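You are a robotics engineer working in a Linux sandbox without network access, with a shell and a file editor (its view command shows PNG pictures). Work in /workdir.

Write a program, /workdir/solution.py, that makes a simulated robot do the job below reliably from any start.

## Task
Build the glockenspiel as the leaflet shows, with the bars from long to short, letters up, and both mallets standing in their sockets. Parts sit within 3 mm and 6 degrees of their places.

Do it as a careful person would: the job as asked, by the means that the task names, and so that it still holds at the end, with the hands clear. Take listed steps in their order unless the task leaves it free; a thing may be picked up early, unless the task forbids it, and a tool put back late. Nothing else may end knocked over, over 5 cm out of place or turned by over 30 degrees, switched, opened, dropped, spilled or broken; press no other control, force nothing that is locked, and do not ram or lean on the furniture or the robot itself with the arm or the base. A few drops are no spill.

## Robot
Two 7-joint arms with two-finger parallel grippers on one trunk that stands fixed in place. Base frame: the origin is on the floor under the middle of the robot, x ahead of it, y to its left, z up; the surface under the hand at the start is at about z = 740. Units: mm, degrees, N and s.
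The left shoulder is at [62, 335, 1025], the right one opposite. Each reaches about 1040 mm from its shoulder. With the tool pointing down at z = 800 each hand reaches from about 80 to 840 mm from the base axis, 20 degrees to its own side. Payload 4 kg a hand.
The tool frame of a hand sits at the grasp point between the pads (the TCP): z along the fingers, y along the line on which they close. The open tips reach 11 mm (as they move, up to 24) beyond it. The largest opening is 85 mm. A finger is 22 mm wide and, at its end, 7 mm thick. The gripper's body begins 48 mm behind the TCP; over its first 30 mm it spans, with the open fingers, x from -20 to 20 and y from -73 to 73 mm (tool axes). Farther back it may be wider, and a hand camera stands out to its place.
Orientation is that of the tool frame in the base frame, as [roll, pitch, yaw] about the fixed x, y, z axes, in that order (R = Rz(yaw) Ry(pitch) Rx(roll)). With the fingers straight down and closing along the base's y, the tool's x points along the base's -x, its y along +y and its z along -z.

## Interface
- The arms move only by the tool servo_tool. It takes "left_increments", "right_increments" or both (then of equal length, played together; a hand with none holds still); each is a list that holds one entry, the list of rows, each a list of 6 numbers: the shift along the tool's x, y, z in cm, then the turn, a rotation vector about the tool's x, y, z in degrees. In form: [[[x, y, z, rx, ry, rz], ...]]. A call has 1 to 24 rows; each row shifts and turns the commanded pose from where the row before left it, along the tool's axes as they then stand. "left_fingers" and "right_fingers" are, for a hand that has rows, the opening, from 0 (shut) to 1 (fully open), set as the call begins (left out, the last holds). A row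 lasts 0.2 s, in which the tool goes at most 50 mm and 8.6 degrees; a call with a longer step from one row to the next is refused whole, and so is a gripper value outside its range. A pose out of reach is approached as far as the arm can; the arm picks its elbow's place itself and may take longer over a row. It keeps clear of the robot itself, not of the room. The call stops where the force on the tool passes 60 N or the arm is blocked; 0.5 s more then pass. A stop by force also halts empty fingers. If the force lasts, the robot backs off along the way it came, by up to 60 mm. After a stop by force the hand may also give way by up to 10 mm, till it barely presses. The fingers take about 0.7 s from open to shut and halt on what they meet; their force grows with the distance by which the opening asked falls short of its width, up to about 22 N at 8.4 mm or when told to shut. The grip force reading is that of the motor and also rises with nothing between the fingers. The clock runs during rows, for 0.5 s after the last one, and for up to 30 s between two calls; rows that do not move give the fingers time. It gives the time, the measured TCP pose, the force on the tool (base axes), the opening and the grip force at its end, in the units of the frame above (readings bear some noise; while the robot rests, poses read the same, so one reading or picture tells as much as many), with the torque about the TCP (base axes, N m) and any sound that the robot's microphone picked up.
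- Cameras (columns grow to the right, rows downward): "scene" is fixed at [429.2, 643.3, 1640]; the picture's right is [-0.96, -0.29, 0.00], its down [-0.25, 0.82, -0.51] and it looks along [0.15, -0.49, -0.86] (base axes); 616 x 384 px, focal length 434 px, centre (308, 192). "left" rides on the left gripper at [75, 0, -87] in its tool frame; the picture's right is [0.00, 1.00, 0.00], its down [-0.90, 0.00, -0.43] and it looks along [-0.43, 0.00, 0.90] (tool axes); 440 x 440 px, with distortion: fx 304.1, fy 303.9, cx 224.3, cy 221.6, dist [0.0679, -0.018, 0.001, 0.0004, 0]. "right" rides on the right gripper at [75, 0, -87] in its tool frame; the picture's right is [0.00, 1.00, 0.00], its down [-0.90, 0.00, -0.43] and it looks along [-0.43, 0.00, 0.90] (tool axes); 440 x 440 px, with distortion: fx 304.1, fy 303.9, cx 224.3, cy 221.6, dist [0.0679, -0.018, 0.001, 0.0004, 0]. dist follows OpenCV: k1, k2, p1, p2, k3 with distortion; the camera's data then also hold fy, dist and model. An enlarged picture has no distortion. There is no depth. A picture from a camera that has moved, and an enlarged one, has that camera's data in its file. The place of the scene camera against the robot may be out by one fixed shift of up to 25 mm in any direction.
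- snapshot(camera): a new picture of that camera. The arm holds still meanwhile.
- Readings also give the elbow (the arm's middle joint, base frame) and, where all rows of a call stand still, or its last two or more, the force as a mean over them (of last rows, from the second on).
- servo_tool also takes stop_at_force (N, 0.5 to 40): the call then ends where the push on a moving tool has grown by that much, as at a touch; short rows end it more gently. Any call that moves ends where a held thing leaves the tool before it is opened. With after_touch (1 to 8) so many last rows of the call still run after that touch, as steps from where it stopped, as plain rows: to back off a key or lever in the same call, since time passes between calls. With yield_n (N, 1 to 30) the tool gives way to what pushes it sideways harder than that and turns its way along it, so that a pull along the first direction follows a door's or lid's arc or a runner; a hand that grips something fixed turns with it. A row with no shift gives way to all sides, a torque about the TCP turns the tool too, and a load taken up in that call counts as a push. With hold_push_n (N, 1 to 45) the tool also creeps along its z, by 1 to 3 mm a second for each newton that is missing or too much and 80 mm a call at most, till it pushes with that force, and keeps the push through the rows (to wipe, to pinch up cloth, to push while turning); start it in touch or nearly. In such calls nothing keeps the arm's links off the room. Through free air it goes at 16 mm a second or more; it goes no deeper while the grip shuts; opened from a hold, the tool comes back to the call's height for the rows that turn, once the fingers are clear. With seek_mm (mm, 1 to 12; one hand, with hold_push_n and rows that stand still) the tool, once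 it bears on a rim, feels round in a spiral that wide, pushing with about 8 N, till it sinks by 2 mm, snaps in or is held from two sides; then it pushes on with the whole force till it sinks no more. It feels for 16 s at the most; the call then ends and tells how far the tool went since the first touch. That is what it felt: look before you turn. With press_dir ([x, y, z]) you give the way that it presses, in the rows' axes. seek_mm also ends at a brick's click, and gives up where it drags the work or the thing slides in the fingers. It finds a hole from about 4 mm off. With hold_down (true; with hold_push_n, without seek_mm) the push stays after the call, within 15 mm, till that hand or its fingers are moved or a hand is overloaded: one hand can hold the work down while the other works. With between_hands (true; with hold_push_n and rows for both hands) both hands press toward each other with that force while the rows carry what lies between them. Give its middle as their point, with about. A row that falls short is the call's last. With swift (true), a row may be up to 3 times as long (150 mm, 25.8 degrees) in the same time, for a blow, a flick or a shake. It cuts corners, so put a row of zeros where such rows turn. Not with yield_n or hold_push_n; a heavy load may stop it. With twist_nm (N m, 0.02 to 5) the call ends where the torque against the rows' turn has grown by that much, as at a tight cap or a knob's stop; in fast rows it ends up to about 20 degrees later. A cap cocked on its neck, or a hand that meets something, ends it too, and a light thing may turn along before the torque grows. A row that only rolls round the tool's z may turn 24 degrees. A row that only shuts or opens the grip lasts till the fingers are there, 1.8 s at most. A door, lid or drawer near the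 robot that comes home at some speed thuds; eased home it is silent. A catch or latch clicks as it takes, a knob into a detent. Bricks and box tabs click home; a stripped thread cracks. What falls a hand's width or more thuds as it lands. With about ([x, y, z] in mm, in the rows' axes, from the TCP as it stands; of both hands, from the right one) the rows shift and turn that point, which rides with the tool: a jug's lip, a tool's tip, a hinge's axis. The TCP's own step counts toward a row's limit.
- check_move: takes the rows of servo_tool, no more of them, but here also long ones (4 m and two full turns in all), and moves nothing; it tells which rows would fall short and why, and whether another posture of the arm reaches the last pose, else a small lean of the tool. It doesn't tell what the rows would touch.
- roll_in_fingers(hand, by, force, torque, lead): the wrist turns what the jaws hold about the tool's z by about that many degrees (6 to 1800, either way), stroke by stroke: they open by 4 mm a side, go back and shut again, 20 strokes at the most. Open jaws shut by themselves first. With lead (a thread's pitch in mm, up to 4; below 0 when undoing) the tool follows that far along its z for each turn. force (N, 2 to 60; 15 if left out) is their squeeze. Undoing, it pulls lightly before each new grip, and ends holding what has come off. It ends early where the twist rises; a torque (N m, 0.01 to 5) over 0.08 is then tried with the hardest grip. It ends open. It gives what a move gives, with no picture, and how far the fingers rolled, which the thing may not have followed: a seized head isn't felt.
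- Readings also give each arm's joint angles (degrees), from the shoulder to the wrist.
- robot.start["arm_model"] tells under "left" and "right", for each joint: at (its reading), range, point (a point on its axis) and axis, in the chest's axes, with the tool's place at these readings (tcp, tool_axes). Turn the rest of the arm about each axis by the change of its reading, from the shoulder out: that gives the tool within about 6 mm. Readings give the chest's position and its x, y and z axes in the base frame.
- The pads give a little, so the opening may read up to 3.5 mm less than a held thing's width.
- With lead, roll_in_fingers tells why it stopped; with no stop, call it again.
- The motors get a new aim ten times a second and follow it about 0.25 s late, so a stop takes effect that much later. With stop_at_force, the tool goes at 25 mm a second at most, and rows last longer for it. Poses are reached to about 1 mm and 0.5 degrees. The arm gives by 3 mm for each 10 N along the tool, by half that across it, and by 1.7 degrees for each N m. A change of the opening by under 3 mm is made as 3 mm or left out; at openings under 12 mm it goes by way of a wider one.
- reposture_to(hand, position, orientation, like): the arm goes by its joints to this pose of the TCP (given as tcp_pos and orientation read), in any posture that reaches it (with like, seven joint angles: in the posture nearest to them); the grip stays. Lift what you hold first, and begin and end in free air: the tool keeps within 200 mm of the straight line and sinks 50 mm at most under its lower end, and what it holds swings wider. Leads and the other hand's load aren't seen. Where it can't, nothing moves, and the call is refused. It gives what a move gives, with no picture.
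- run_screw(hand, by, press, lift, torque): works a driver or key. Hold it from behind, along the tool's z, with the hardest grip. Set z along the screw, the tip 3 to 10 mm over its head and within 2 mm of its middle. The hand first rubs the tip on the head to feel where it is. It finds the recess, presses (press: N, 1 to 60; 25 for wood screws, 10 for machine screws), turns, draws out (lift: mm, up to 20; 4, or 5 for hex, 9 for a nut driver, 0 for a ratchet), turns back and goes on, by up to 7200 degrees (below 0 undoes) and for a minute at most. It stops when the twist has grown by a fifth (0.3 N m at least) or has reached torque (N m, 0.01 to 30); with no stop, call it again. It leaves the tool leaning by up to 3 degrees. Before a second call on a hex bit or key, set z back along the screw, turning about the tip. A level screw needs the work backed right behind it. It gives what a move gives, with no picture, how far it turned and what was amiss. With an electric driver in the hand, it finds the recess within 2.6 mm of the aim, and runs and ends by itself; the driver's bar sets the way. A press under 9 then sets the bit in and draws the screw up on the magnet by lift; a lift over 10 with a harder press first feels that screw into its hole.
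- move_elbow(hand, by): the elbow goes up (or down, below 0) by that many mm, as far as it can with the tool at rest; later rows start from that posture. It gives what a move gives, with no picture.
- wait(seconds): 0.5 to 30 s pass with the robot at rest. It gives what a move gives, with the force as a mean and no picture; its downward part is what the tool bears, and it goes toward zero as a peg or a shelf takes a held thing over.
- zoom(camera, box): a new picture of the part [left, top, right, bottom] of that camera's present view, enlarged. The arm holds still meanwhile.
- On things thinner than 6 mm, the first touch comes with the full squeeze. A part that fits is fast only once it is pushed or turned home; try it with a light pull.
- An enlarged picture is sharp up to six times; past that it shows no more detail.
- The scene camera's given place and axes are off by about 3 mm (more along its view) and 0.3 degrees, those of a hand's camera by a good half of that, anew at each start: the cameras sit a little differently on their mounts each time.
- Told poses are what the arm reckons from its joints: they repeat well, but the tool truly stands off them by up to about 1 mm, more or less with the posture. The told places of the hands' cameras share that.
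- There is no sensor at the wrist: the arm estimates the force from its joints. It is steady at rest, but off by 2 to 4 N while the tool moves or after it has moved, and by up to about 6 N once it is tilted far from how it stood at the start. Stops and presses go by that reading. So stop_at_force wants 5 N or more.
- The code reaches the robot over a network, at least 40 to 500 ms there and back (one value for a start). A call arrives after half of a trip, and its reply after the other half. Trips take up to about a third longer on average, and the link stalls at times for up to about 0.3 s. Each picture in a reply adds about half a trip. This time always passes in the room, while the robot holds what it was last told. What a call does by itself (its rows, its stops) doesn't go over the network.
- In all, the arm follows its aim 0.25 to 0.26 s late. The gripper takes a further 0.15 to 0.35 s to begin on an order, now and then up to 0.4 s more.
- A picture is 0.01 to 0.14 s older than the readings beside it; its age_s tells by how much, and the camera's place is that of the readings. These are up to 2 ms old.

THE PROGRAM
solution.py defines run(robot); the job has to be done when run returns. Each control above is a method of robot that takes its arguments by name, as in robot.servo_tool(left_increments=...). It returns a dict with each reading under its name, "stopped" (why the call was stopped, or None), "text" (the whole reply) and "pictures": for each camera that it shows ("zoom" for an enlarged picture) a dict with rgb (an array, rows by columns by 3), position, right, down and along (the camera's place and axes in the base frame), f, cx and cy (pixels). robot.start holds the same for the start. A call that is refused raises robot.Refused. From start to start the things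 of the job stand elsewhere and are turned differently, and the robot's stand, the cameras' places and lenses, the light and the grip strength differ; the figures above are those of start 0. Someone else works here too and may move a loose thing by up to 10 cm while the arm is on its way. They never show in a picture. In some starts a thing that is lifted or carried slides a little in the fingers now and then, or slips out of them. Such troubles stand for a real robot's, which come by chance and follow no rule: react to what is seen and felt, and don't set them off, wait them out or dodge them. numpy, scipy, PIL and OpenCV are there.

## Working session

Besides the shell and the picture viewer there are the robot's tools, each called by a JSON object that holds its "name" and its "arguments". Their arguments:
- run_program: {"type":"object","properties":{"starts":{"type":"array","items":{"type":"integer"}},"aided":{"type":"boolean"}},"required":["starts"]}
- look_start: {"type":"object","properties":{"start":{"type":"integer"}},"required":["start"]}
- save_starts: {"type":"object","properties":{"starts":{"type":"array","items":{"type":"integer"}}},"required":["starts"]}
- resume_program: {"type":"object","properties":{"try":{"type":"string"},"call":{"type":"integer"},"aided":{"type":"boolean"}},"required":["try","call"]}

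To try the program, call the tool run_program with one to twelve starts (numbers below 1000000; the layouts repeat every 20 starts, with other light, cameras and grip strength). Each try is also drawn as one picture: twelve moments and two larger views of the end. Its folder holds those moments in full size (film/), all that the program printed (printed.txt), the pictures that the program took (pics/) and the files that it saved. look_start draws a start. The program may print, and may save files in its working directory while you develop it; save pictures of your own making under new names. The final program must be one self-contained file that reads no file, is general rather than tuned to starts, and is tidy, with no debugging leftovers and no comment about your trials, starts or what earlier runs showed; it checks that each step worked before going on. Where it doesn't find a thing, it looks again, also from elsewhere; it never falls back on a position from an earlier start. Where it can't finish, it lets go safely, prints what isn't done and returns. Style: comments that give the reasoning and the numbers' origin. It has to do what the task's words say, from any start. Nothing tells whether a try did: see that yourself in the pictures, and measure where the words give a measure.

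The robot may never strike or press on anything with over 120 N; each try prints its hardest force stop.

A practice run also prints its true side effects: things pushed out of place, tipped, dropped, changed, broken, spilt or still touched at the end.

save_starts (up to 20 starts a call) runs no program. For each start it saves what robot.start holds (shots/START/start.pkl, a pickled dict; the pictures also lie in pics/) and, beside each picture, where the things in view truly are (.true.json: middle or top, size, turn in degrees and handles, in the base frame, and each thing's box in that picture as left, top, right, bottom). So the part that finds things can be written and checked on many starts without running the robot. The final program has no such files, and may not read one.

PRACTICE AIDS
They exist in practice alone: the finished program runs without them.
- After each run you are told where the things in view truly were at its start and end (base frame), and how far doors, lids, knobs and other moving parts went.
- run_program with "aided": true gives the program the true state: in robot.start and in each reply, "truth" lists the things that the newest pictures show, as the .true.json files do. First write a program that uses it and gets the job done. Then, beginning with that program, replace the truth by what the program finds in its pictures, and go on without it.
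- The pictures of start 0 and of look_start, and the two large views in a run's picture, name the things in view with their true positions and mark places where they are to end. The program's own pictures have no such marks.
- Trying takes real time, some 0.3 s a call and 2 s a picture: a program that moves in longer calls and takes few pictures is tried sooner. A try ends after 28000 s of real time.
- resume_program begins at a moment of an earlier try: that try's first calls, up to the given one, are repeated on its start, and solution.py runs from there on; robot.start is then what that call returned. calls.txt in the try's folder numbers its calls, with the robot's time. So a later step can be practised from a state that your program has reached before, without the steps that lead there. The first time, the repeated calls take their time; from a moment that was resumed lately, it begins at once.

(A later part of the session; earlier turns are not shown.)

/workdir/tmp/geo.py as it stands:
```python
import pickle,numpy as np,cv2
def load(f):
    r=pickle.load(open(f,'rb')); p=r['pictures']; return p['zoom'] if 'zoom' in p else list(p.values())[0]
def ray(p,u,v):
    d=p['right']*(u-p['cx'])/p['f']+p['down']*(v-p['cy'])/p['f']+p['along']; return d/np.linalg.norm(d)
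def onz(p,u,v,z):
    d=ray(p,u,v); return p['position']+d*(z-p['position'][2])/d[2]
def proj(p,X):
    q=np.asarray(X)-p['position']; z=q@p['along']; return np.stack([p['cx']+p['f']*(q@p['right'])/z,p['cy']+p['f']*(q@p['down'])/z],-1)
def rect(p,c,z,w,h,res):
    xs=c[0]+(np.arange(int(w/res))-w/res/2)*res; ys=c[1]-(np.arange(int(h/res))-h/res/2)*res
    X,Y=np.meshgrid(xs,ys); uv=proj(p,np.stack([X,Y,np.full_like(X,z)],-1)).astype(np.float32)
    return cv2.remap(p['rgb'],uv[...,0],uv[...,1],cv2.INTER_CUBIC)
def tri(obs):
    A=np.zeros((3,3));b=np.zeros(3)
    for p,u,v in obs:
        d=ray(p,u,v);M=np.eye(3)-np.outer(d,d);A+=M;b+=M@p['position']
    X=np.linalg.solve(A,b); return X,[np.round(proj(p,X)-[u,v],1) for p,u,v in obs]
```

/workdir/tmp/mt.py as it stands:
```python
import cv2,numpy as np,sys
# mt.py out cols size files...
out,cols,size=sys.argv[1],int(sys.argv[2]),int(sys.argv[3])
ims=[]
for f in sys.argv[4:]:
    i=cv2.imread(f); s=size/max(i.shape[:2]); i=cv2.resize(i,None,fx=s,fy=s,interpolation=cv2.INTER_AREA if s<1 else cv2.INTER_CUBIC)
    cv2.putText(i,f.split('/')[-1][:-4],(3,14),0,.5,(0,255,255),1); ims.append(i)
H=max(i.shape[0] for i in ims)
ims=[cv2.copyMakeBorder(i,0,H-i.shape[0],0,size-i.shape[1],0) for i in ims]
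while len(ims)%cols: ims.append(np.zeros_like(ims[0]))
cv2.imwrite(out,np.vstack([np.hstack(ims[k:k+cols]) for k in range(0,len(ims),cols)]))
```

{"name": "run_program", "arguments": {"starts": [12]}}

```text
start 12: the program ran to its end; ended at 72 s after 61 calls; force stops 0; side effects: glock bar is still touched; picture: runs/005_start12/film.png
truly, at the start (base frame, mm): glockenspiel frame middle [501.0, -58.0, 763.0], turned -2.0 degrees; pin rail middle [516.0, -313.0, 768.0], turned 3.0 degrees; pin rail middle [519.0, -363.0, 768.0], turned 3.0 degrees; long red chime bar middle [570.0, 260.0, 756.0], turned -93.0 degrees; long orange chime bar middle [406.0, 268.0, 756.0], turned -93.0 degrees; long yellow chime bar middle [431.0, -265.0, 756.0], turned -87.0 degrees; long green chime bar middle [401.0, 169.0, 756.0], turned -93.0 degrees; teal chime bar middle [575.0, 360.0, 756.0], turned -93.0 degrees; blue chime bar middle [411.0, 368.0, 756.0], turned -93.0 degrees; purple chime bar middle [565.0, 160.0, 756.0], turned -93.0 degrees; short red chime bar middle [404.0, 219.0, 756.0], turned -93.0 degrees; short orange chime bar middle [573.0, 310.0, 756.0], turned -93.0 degrees; short yellow chime bar middle [409.0, 318.0, 756.0], turned -93.0 degrees; short green chime bar middle [568.0, 210.0, 756.0], turned -93.0 degrees; wooden mallet middle [519.0, -415.0, 757.0], turned -87.0 degrees; wooden mallet middle [522.0, -460.0, 757.0], turned -87.0 degrees
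truly, at the end (base frame, mm): glockenspiel frame middle [501.0, -58.0, 763.0], turned -2.0 degrees; pin rail middle [516.0, -313.0, 768.0], turned 3.0 degrees; pin rail middle [519.0, -363.0, 768.0], turned 3.0 degrees; long red chime bar middle [570.0, 260.0, 756.0], turned -93.0 degrees; long orange chime bar middle [406.0, 268.0, 756.0], turned -93.0 degrees; long yellow chime bar middle [499.0, -81.0, 822.0], turned -2.0 degrees; long green chime bar middle [401.0, 169.0, 756.0], turned -93.0 degrees; teal chime bar middle [575.0, 360.0, 756.0], turned -93.0 degrees; blue chime bar middle [411.0, 368.0, 756.0], turned -93.0 degrees; purple chime bar middle [565.0, 160.0, 756.0], turned -93.0 degrees; short red chime bar middle [404.0, 219.0, 756.0], turned -93.0 degrees; short orange chime bar middle [573.0, 310.0, 756.0], turned -93.0 degrees; short yellow chime bar middle [409.0, 318.0, 756.0], turned -93.0 degrees; short green chime bar middle [568.0, 210.0, 756.0], turned -93.0 degrees; wooden mallet middle [519.0, -415.0, 757.0], turned -87.0 degrees; wooden mallet middle [522.0, -460.0, 757.0], turned -87.0 degrees
17.8, 41.7, -0.4, 98.1, 0.8, 40.1, -18.9]
right go [ 520 -180  780] -> [520.4, -179.5, 780.7] [-179.9, 0.4, 0.3] [0.2, -0.2, -0.2] 42.8 [17.2, 43.0, -0.9, 97.6, 0.7, 39.9, -18.1]
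[0, 0, 0.2, 0, 0, 0] 49.7 [520.2, -180.0, 762.3] [180.0, 0.4, 0.3] [0.1, -0.3, 0.8] 43.1 0.1 stopped in row 12 (right hand): the force on the tool changed by as much as was asked; the commanded pose now lies on the row's line, as far along as the tool got
wait 51.5 [520.3, -180.0, 762.3] [-179.9, 0.4, 0.3] [0.4, -0.2, 0.4] 43.1 0.4 None
right go [ 520 -180  790] -> [519.2, -179.8, 790.1] [179.8, -0.3, 0.3] [1.3, 1.2, -1.1] 42.8 [17.8, 41.6, -0.5, 98.2, 0.9, 40.0, -18.6]
right go [ 520 -180  780] -> [520.5, -179.9, 780.0] [-179.8, 0.0, -0.3] [-0.6, 1.0, 0.5] 3.9 [17.4, 42.8, -0.7, 98.1, 0.5, 39.0, -18.5]
[0, 0, 0.2, 0, 0, 0] 57.2 [520.2, -180.2, 764.3] [-179.9, 0.0, -0.3] [1.0, 2.6, 1.0] 3.9 0.2 stopped in row 11 (right hand): the force on the tool changed by as much as was asked; the commanded pose now lies on the row's line, as far along as the tool got
wait 59.0 [520.4, -180.1, 764.3] [-179.8, 0.0, -0.3] [1.3, 2.6, 0.2] 3.9 0.1 None
right go [ 520 -180  790] -> [519.9, -179.3, 790.1] [-179.8, 0.0, -0.3] [0.5, 1.6, -1.2] 3.9 [17.5, 41.7, -0.6, 97.9, 0.4, 40.4, -18.6]
right go [ 431 -265  830] -> [431.3, -266.2, 830.6] [179.9, 0.2, 3.6] [0.2, 0.8, -0.5] 38.1 [7.7, 27.9, -2.5, 116.8, 2.1, 35.5, -8.1]
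right go [ 431 -265  830] -> [431.3, -264.1, 829.8] [-180.0, -0.2, 3.6] [0.6, 0.2, 0.3] 38.1 [7.9, 27.9, -2.5, 117.2, 2.0, 34.8, -8.2]
right go [ 431.  -265.5  774. ] -> [431.0, -266.3, 773.7] [-180.0, 0.2, 3.1] [2.3, 0.0, 0.3] 38.1 [8.2, 35.5, -1.8, 119.4, 2.3, 25.4, -8.7]
right go [ 431.  -265.5  774. ] -> [431.4, -264.6, 774.5] [179.5, -0.1, 3.6] [1.2, 0.1, -1.1] 38.1 [9.2, 35.3, -1.3, 119.5, 2.8, 25.2, -9.2]
[0, 0, 0, 0, 0, 0] 66.9 [431.4, -264.7, 774.6] [179.5, -0.1, 3.6] [0.9, -0.1, -0.9] 19.9 34.9 None
right go [ 431 -265  830] -> [430.8, -265.7, 830.0] [179.5, -0.1, 3.6] [1.3, -0.1, -2.3] 19.9 [8.6, 27.9, -1.9, 117.2, 2.3, 35.0, -8.6]
 68.2 [430.8, -265.7, 830.0] [179.5, -0.1, 3.6] [1.3, -0.1, -2.3] 19.9 34.5 None
{'position': array([ 506.1, -261. ,  917.3]), 'right': array([ 0.0615, -0.9981,  0.0065]), 'down': array([-0.9015, -0.0527,  0.4296]), 'along': array([-0.4284, -0.0322, -0.903 ]), 'f': 312.8, 'cx': 224.2, 'cy': 221.8, 'age_s': 0.109}
right go [500 -80 840] -> [499.9, -79.3, 840.6] [-180.0, -0.4, 87.9] [-0.6, 0.7, -1.1] 19.9 [14.5, 41.8, -24.6, 90.4, 20.2, 52.0, 41.9]
```

```bash
cd /workdir; d=$(ls -d runs/*|tail -1); cut -c1-900 $d/printed.txt | grep -v "^left\|^chest" | sed 's/\] \[[-0-9., ]*\]$/]/'; python3 tmp/mt.py tmp/a.png 3 440 $d/fing24.png $d/fing5.png $d/pre.png $d/held.png $d/full.png $d/held2.png
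```

```text
{'stopped': None, 'text': 'right hand would fall short: row 2, 3 (row 2: joint 4 at its end (1 is at the shoulder); short by 152.0 mm and 0.0 degrees; another posture of the arm reaches the last pose)', 'right hand would fall short': 'row 2, 3 (row 2: joint 4 at its end (1 is at the shoulder); short by 152.0 mm and 0.0 degrees; another posture of the arm reaches the last pose)', 'pictures': {}}
right go [ 520 -180  850] -> [519.9, -180.8, 849.8] [179.8, 0.0, -0.4] [1.3, 0.5, 0.8] 19.9 [17.5, 36.0, -0.7, 95.1, 0.9, 49.0, -19.1]
wait 7.3 [519.9, -180.4, 850.3] [179.8, 0.0, -0.2] [0.8, 0.6, 0.9] 19.9 0.1 None
[0, 0, 0, 0, 0, 0] 8.2 [519.9, -180.4, 850.2] [179.8, 0.0, -0.2] [0.8, 0.7, 0.8] 19.9 0.1 None
[0, 0, 0, 0, 0, 0] 9.2 [519.9, -180.4, 850.2] [179.8, 0.0, -0.2] [0.8, 0.8, 0.8] 19.9 0.1 None
[0.02, 0, 0, 0, 0, 0] 10.1 [519.9, -180.4, 850.2] [179.8, 0.0, -0.2] [0.8, 0.7, 0.8] 19.9 0.0 None
[0.02, 0, 0, 0, 0, 0] 11.1 [520.6, -180.3, 849.5] [179.8, 0.0, -0.2] [0.2, 0.1, 0.2] 19.9 0.0 None
[0.02, 0, 0, 0, 0, 0] 12.0 [520.6, -180.4, 849.7] [179.8, 0.0, -0.2] [0.1, 0.1, 0.0] 19.9 0.0 None
[0.02, 0, 0, 0, 0, 0] 13.0 [520.5, -180.4, 849.6] [179.8, 0.0, -0.2] [0.1, 0.2, 0.0] 19.9 0.1 None
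[-0.02, 0, 0, 0, 0, 0] 14.0 [520.5, -180.4, 849.6] [179.8, 0.0, -0.2] [0.2, 0.2, 0.0] 19.9 0.0 None
[-0.02, 0, 0, 0, 0, 0] 14.9 [520.5, -180.4, 849.6] [179.8, 0.0, -0.2] [0.2, 0.2, 0.0] 19.9 0.1 None
[-0.02, 0, 0, 0, 0, 0] 15.9 [520.5, -180.4, 849.6] [179.8, 0.0, -0.2] [0.2, 0.2, 0.1] 19.9 0.2 None
[-0.02, 0, 0, 0, 0, 0] 16.9 [520.5, -180.4, 849.6] [179.8, 0.0, -0.2] [0.2, 0.2, 0.0] 19.9 0.0 None
[0, 0.05, 0, 0, 0, 0] 17.8 [520.5, -180.4, 849.6] [179.8, 0.0, -0.2] [0.2, 0.2, 0.0] 19.9 0.1 None
[0, 0.05, 0, 0, 0, 0] 18.8 [520.3, -181.1, 849.6] [179.8, -0.1, -0.2] [0.6, 0.3, -1.5] 19.9 0.0 None
[0, 0.05, 0, 0, 0, 0] 19.7 [520.5, -181.8, 849.4] [179.8, 0.0, -0.2] [0.3, 0.9, -1.7] 19.9 0.2 None
[0, -0.05, 0, 0, 0, 0] 20.7 [520.0, -180.6, 849.3] [179.8, 0.0, -0.2] [0.5, 0.7, -1.1] 19.9 0.1 None
[0, -0.05, 0, 0, 0, 0] 21.6 [520.1, -180.8, 849.4] [179.8, 0.0, -0.2] [0.6, 0.6, -1.1] 19.9 0.0 None
[0, -0.05, 0, 0, 0, 0] 22.6 [520.1, -180.7, 849.3] [179.8, 0.0, -0.2] [0.5, 0.6, -1.1] 19.9 0.0 None
[0, 0, 0, 0, 0, 0.1] 23.5 [520.1, -180.7, 849.4] [179.8, 0.0, -0.2] [0.6, 0.6, -1.1] 19.9 0.0 None
[0, 0, 0, 0, 0, 0.1] 24.5 [520.1, -180.7, 849.4] [179.8, 0.0, -0.2] [0.6, 0.6, -1.1] 19.9 0.0 None
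[0, 0, 0, 0, 0, 0.1] 25.4 [520.1, -180.7, 849.4] [179.8, 0.0, -0.2] [0.5, 0.7, -1.0] 19.9 0.0 None
[0, 0, 0, 0, 0, -0.1] 26.4 [520.1, -180.7, 849.4] [179.8, 0.0, -0.2] [0.5, 0.7, -1.1] 19.9 0.2 None
[0, 0, 0, 0, 0, -0.1] 27.4 [520.1, -180.7, 849.4] [179.8, 0.0, -0.2] [0.5, 0.6, -1.1] 19.9 0.1 None
[0, 0, 0, 0, 0, -0.1] 28.3 [520.1, -180.7, 849.4] [179.8, 0.0, -0.2] [0.5, 0.7, -1.1] 19.9 0.1 None
[0, 0, 0.5, 0, 0, 0] 29.3 [520.6, -180.5, 844.7] [179.8, -0.1, -0.2] [0.4, 0.4, 0.1] 19.9 0.0 None
[0, 0, 0.5, 0, 0, 0] 30.2 [520.6, -180.4, 838.9] [179.8, 0.0, -0.2] [1.5, -0.3, -0.3] 19.9 0.1 None
[0, 0, 0.5, 0, 0, 0] 31.2 [519.8, -179.7, 833.7] [179.8, 0.0, -0.2] [0.8, 0.5, 0.6] 19.9 0.1 None
[0, 0, -0.5, 0, 0, 0] 32.1 [520.4, -180.1, 839.9] [179.8, -0.1, -0.2] [-0.4, 1.3, -0.5] 19.9 0.1 None
[0, 0, -0.5, 0, 0, 0] 33.1 [520.0, -179.7, 844.3] [179.8, -0.1, -0.2] [-0.4, 0.6, -0.8] 19.9 0.0 None
[0, 0, -0.5, 0, 0, 0] 34.1 [519.6, -180.3, 849.2] [179.8, 0.0, -0.2] [0.8, 0.2, -2.5] 19.9 0.1 None
right go [ 520 -180  840] -> [520.8, -179.6, 839.9] [-179.7, 0.1, 0.3] [-0.3, -1.7, -0.8] 19.9 [16.9, 36.9, -1.2, 95.4, 0.6, 47.7, -18.0]
right go [ 520 -180  840] -> [519.8, -180.4, 840.0] [179.8, -0.1, -0.2] [1.0, 0.1, -1.1] 19.9 [17.5, 36.8, -0.7, 95.8, 0.9, 47.4, -19.0]
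right go [ 520 -180  840] -> [519.9, -180.2, 840.0] [179.8, -0.1, -0.2] [1.0, 0.1, -1.2] 19.9 [17.5, 36.8, -0.8, 95.7, 0.9, 47.5, -19.0]
right go [ 520 -180  840] -> [519.7, -179.8, 840.0] [-179.8, 0.1, 0.3] [1.3, 0.0, -0.3] 19.9 [17.0, 36.8, -1.2, 95.6, 0.6, 47.6, -18.1]
right go [ 520 -180  780] -> [520.4, -180.0, 780.4] [-179.7, 0.0, -0.2] [0.9, 1.0, 1.1] 19.9 [17.1, 42.7, -0.9, 98.1, 0.5, 39.0, -18.4]
[0, 0, 0.2, 0, 0, 0] 42.0 [520.2, -180.0, 764.2] [-179.8, 0.0, -0.2] [0.5, 1.1, 1.4] 19.9 0.6 stopped in row 11 (right hand): the force on the tool changed by as much as was asked; the commanded pose now lies on the row's line, as far along as the tool got
t: 42.0
right_tcp_pos: [520.2, -180.0, 764.2]
right_orientation: [-179.8, 0.0, -0.2]
right_contact_force: [0.5, 1.1, 1.4]
right_wrist_torque: [-0.02, 0.06, 0.12]
right_width: 19.9
right_grip_force: 0.6
right_joint angles: [17.2, 44.5, -0.8, 98.6, 0.6, 36.9, -18.5]
right_elbow: [343.0, -248.0, 1325.0]
right joints allow a turn about the tool's z of: [210.0, -250.0]
stopped in row 11 (right hand): the force on the tool changed by as much as was asked; the commanded pose now lies on the row's line, as far along as the tool got
wait 43.8 [520.3, -179.8, 764.2] [-179.7, 0.0, -0.2] [0.7, 1.5, 0.8] 19.9 0.0 None
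right go [ 520 -180  790] -> [519.7, -180.3, 789.4] [179.8, -0.2, -0.2] [0.4, 0.6, -0.3] 19.9 [17.8, 41.7, -0.4, 98.1, 0.8, 40.1, -18.9]
right go [ 520 -180  780] -> [520.4, -179.5, 780.7] [-179.9, 0.4, 0.3] [0.2, -0.2, -0.2] 42.8 [17.2, 43.0, -0.9, 97.6, 0.7, 39.9, -18.1]
[0, 0, 0.2, 0, 0, 0] 49.7 [520.2, -180.0, 762.3] [180.0, 0.4, 0.3] [0.1, -0.3, 0.8] 43.1 0.1 stopped in row 12 (right hand): the force on the tool changed by as much as was asked; the commanded pose now lies on the row's line, as far along as the tool got
wait 51.5 [520.3, -180.0, 762.3] [-179.9, 0.4, 0.3] [0.4, -0.2, 0.4] 43.1 0.4 None
right go [ 520 -180  790] -> [519.2, -179.8, 790.1] [179.8, -0.3, 0.3] [1.3, 1.2, -1.1] 42.8 [17.8, 41.6, -0.5, 98.2, 0.9, 40.0, -18.6]
right go [ 520 -180  780] -> [520.5, -179.9, 780.0] [-179.8, 0.0, -0.3] [-0.6, 1.0, 0.5] 3.9 [17.4, 42.8, -0.7, 98.1, 0.5, 39.0, -18.5]
[0, 0, 0.2, 0, 0, 0] 57.2 [520.2, -180.2, 764.3] [-179.9, 0.0, -0.3] [1.0, 2.6, 1.0] 3.9 0.2 stopped in row 11 (right hand): the force on the tool changed by as much as was asked; the commanded pose now lies on the row's line, as far along as the tool got
wait 59.0 [520.4, -180.1, 764.3] [-179.8, 0.0, -0.3] [1.3, 2.6, 0.2] 3.9 0.1 None
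right go [ 520 -180  790] -> [519.9, -179.3, 790.1] [-179.8, 0.0, -0.3] [0.5, 1.6, -1.2] 3.9 [17.5, 41.7, -0.6, 97.9, 0.4, 40.4, -18.6]
right go [ 431 -265  830] -> [431.3, -266.2, 830.6] [179.9, 0.2, 3.6] [0.2, 0.8, -0.5] 38.1 [7.7, 27.9, -2.5, 116.8, 2.1, 35.5, -8.1]
right go [ 431 -265  830] -> [431.3, -264.1, 829.8] [-180.0, -0.2, 3.6] [0.6, 0.2, 0.3] 38.1 [7.9, 27.9, -2.5, 117.2, 2.0, 34.8, -8.2]
right go [ 431.  -265.5  774. ] -> [431.0, -266.3, 773.7] [-180.0, 0.2, 3.1] [2.3, 0.0, 0.3] 38.1 [8.2, 35.5, -1.8, 119.4, 2.3, 25.4, -8.7]
right go [ 431.  -265.5  774. ] -> [431.4, -264.6, 774.5] [179.5, -0.1, 3.6] [1.2, 0.1, -1.1] 38.1 [9.2, 35.3, -1.3, 119.5, 2.8, 25.2, -9.2]
[0, 0, 0, 0, 0, 0] 66.9 [431.4, -264.7, 774.6] [179.5, -0.1, 3.6] [0.9, -0.1, -0.9] 19.9 34.9 None
right go [ 431 -265  830] -> [430.8, -265.7, 830.0] [179.5, -0.1, 3.6] [1.3, -0.1, -2.3] 19.9 [8.6, 27.9, -1.9, 117.2, 2.3, 35.0, -8.6]
 68.2 [430.8, -265.7, 830.0] [179.5, -0.1, 3.6] [1.3, -0.1, -2.3] 19.9 34.5 None
{'position': array([ 506.1, -261. ,  917.3]), 'right': array([ 0.0615, -0.9981,  0.0065]), 'down': array([-0.9015, -0.0527,  0.4296]), 'along': array([-0.4284, -0.0322, -0.903 ]), 'f': 312.8, 'cx': 224.2, 'cy': 221.8, 'age_s': 0.109}
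right go [500 -80 840] -> [499.9, -79.3, 840.6] [-180.0, -0.4, 87.9] [-0.6, 0.7, -1.1] 19.9 [14.5, 41.8, -24.6, 90.4, 20.2, 52.0, 41.9]
```

View /workdir/tmp/a.png

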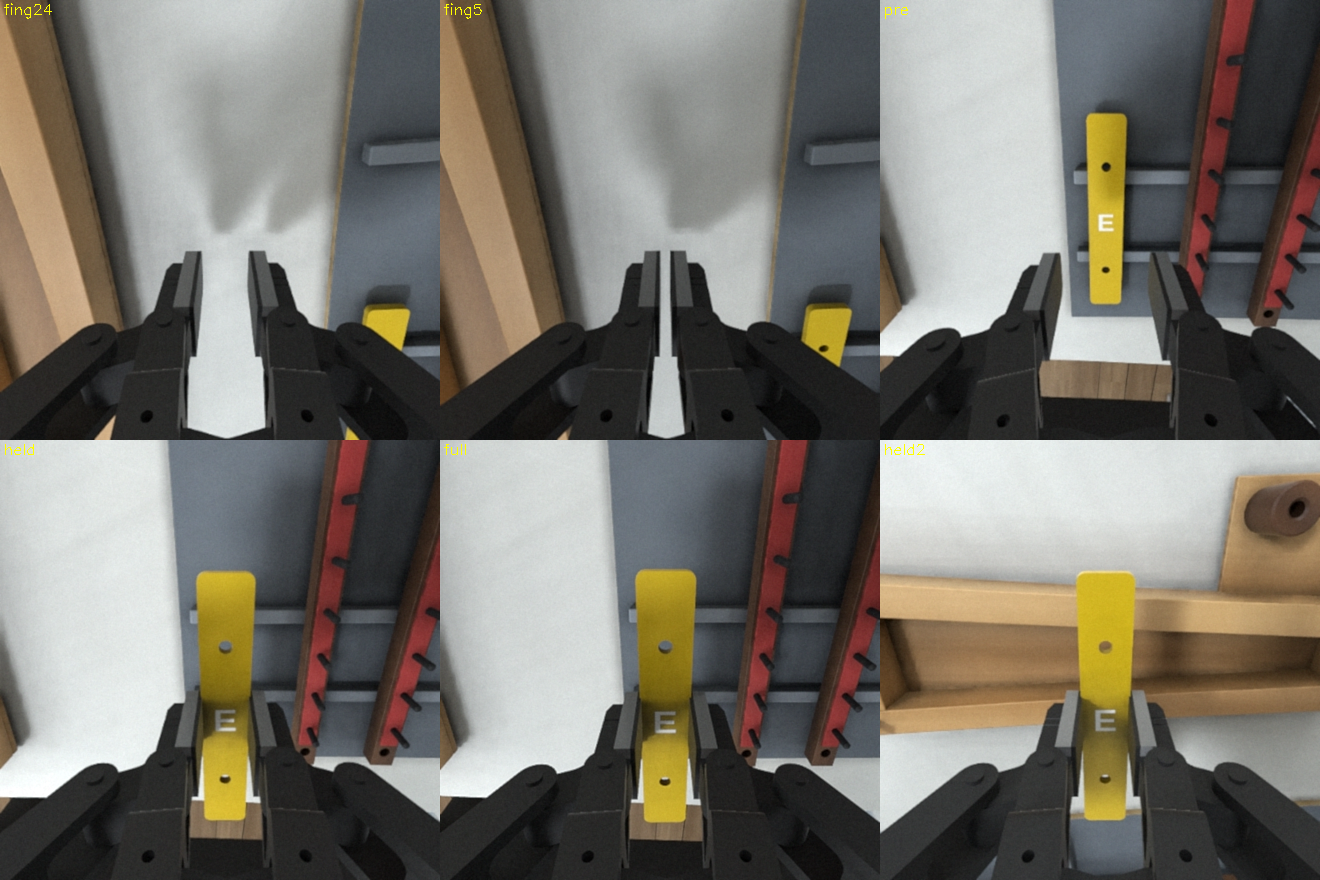

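```bash
cd /workdir
cat > tmp/col.py <<'E'
import pickle,json,numpy as np,cv2,collections
from geo import proj
S=collections.defaultdict(list);WB=[]
for i in range(20):
    s=pickle.load(open(f'shots/{i}/start.pkl','rb'));T=json.load(open(f'shots/{i}/pics/000_scene.true.json'))['things']
    for h in('left','right'):
        p=s['pictures'][h];K=np.array([[p['f'],0,p['cx']],[0,p['f'],p['cy']],[0,0,1]]);K0=K.copy();K0[1,1]=p['fy']
        im=cv2.undistort(p['rgb'],K0,p['dist'],None,K).astype(np.float32)
        px=im.reshape(-1,3);v=px.min(1);sel=px[(v>np.percentile(v,75))&(v<np.percentile(v,95))];w=np.median(sel,0);WB.append(w)
        hsv=cv2.cvtColor(cv2.GaussianBlur(im/w,(3,3),0).astype(np.float32),cv2.COLOR_RGB2HSV)
        def samp(n,t,pts):
            a=np.radians(t['yaw']);R=np.array([[np.cos(a),-np.sin(a),0],[np.sin(a),np.cos(a),0],[0,0,1]])
            uv=proj(p,np.array(pts)@R.T+t['centre']).round().astype(int)
            if uv.min()<3 or uv[:,0].max()>436 or uv[:,1].max()>262: return
            x=hsv[uv[:,1],uv[:,0]];x[:,0]=(x[:,0]+30)%360-30
            S[n].append(np.median(x,0))
        for t in T:
            if 'bar' in t['name']: samp(t['name'].split()[-3],t,[[0,y,2] for y in(-16,-13,13,16)])
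            if 'frame' in t['name']:
                samp('wall',t,[[x,-22.6+e*(31-.0563*x),7.5] for x in(-60,0,60) for e in(1,-1)]);samp('floor',t,[[x,-22.6,-18] for x in(-90,-70,-50)])
                samp('sock',t,[[107.5+e*22.35+7*a,55+7*b,15] for e in(1,-1) for a,b in((1,0),(-1,0),(0,1),(0,-1))]);samp('plate',t,[[107.5+e,35,-18] for e in(-5,0,5)])
            if 'rail' in t['name'] and t['tilt']==0: samp('felt',t,[[x*24.5+12,0,0] for x in(-3,-2,-1,0,1,2)]); samp('mat',t,[[x*24.5+12,-25,-22] for x in(-1,0,1)])
            if 'mallet' in t['name']:
                samp('shaft',t,[[0,y,0] for y in(-60,-50,-30,-10)]);samp('head',t,[[e,78,0] for e in(-3,0,3)])
for k,v in S.items():
    v=np.array(v);print(k,len(v),*[np.round(np.percentile(v[:,c],[0,10,50,90,100]),2 if c else 0) for c in range(3)])
WB=np.array(WB);print(np.percentile(WB[:,1],[0,50,100]),np.percentile(WB/WB[:,1:2],[0,50,100],axis=0))
E
python3 tmp/col.py; python3 - <<'E'
import pickle,cv2,numpy as np
ims=[]
for i in (14,4,19,9,11,13):
    s=pickle.load(open(f'/workdir/shots/{i}/start.pkl','rb'));ims.append(s['pictures']['right']['rgb'])
cv2.imwrite('/workdir/tmp/a.png',np.vstack([np.hstack(ims[:3]),np.hstack(ims[3:])])[:,:,::-1])
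E
```

```text
orange 31 [25. 25. 26. 27. 27.] [0.77 0.78 0.81 0.83 0.84] [0.88 0.9  1.09 1.21 1.24]
green 32 [ 64. 124. 125. 126. 129.] [0.23 0.53 0.55 0.56 0.57] [0.35 0.63 0.71 0.77 0.79]
blue 17 [221. 222. 222. 223. 223.] [0.57 0.65 0.67 0.69 0.71] [0.69 0.69 0.81 0.99 1.04]
red 31 [0. 1. 1. 2. 2.] [0.7  0.72 0.73 0.75 0.76] [0.69 0.8  0.91 1.02 1.02]
yellow 33 [47. 48. 49. 49. 49.] [0.76 0.79 0.81 0.82 0.83] [0.84 0.93 1.   1.16 1.27]
floor 19 [28. 29. 30. 30. 31.] [0.42 0.47 0.5  0.54 0.55] [0.52 0.53 0.66 0.73 0.74]
mat 32 [ 48. 212. 217. 221. 263.] [0.08 0.1  0.12 0.15 0.59] [0.26 0.28 0.36 0.41 0.78]
shaft 15 [17. 24. 36. 38. 38.] [0.14 0.19 0.28 0.31 0.32] [0.33 0.42 0.66 0.89 0.93]
teal 15 [182. 183. 184. 184. 185.] [0.66 0.66 0.69 0.72 0.73] [0.58 0.64 0.76 0.84 0.87]
wall 10 [32. 32. 32. 33. 33.] [0.41 0.42 0.45 0.46 0.46] [0.83 0.88 0.9  0.95 0.96]
felt 22 [-0.  0.  1.  1.  2.] [0.59 0.6  0.62 0.64 0.65] [0.57 0.58 0.64 0.71 0.72]
sock 15 [19. 19. 21. 23. 24.] [0.3  0.32 0.38 0.44 0.47] [0.36 0.39 0.43 0.47 0.5 ]
plate 21 [21. 30. 31. 32. 33.] [0.39 0.41 0.44 0.47 0.5 ] [0.44 0.52 0.69 0.78 0.8 ]
head 14 [-2. -1.  0.  1.  1.] [0.57 0.6  0.62 0.65 0.66] [0.75 0.78 0.81 0.86 0.89]
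purple 18 [264. 266. 267. 268. 269.] [0.52 0.53 0.56 0.57 0.57] [0.69 0.7  0.76 0.82 0.85]
[134.  176.5 229. ] [[0.86222219 1.         0.8901099 ]
 [1.         1.         0.95999002]
 [1.10439563 1.         1.05777776]]
```

View /workdir/tmp/a.png

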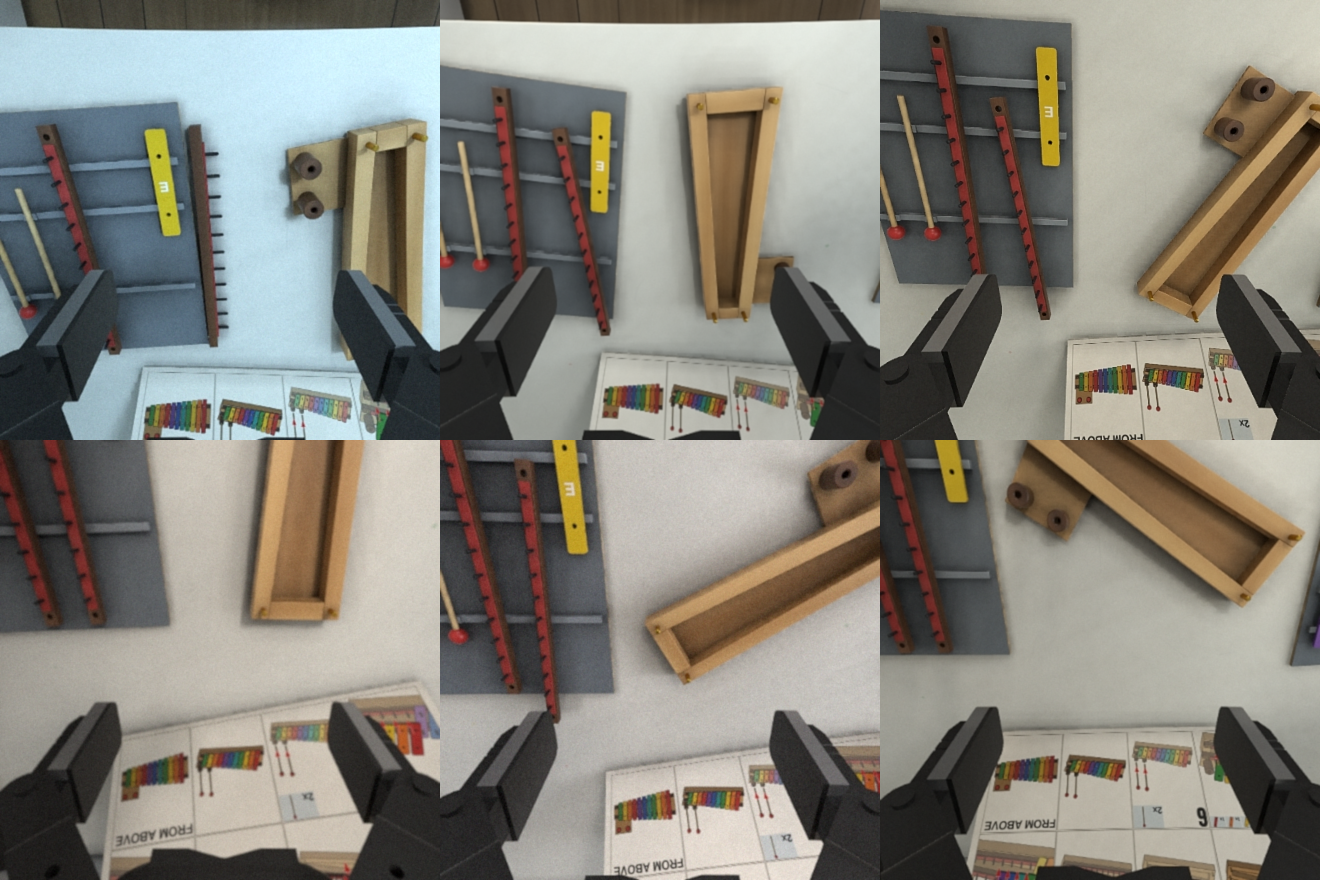

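```bash
cd /workdir; cat > tmp/leaf.py <<'E'
from geo import *
import pickle
def und(p):
    K=np.array([[p['f'],0,p['cx']],[0,p['f'],p['cy']],[0,0,1]]);return dict(p,rgb=cv2.undistort(p['rgb'],K,p['dist'])),K
s=pickle.load(open('shots/0/start.pkl','rb'))['pictures']['scene'];l=load('runs/003_start0/leaf.pkl');_,K=und(l)
def U(x,y): return cv2.undistortPoints(np.array([[[439-(x-880),439-(y-440)]]],float),K,l['dist'],P=K).ravel()
for a,b in [((196,14),(1214,465)),((261,122),(1193,703)),((188,237),(899,696))]: print(tri([(s,*a),(l,*U(*b))]))
ims=[]
for i in range(20):
    P=pickle.load(open(f'shots/{i}/start.pkl','rb'))['pictures'];A=[]
    for h in('left','right'):
        p,_=und(P[h]);A.append(rect(p,(600,0),740,700,1100,3.2))
    im=np.where((A[0].max(2)>A[1].max(2))[...,None]&(A[1].max(2)<45)[...,None],A[0],A[1]).copy()
    for x in range(300,950,100): cv2.line(im,(int((x-250)/3.2),0),(int((x-250)/3.2),400),(0,255,255),1)
    cv2.putText(im,str(i),(3,20),0,.7,(255,255,0),2);ims.append(im)
ims.append(im*0)
cv2.imwrite('tmp/a.png',np.vstack([np.hstack(ims[k:k+7]) for k in(0,7,14)])[:,:,::-1])
E
python3 tmp/leaf.py
```

```text
(array([ 907.16909209,  -78.70237172, 1014.09939499]), [array([-0.2,  0.6]), array([-1. ,  0.9])])
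(array([781.08468488, -64.69696191, 745.36315868]), [array([-2. , -9.2]), array([ 12.5, -13.6])])
(array([811.97419743, 324.35980673, 747.59111951]), [array([-1.4, -1.5]), array([ 1.8, -2.9])])
```

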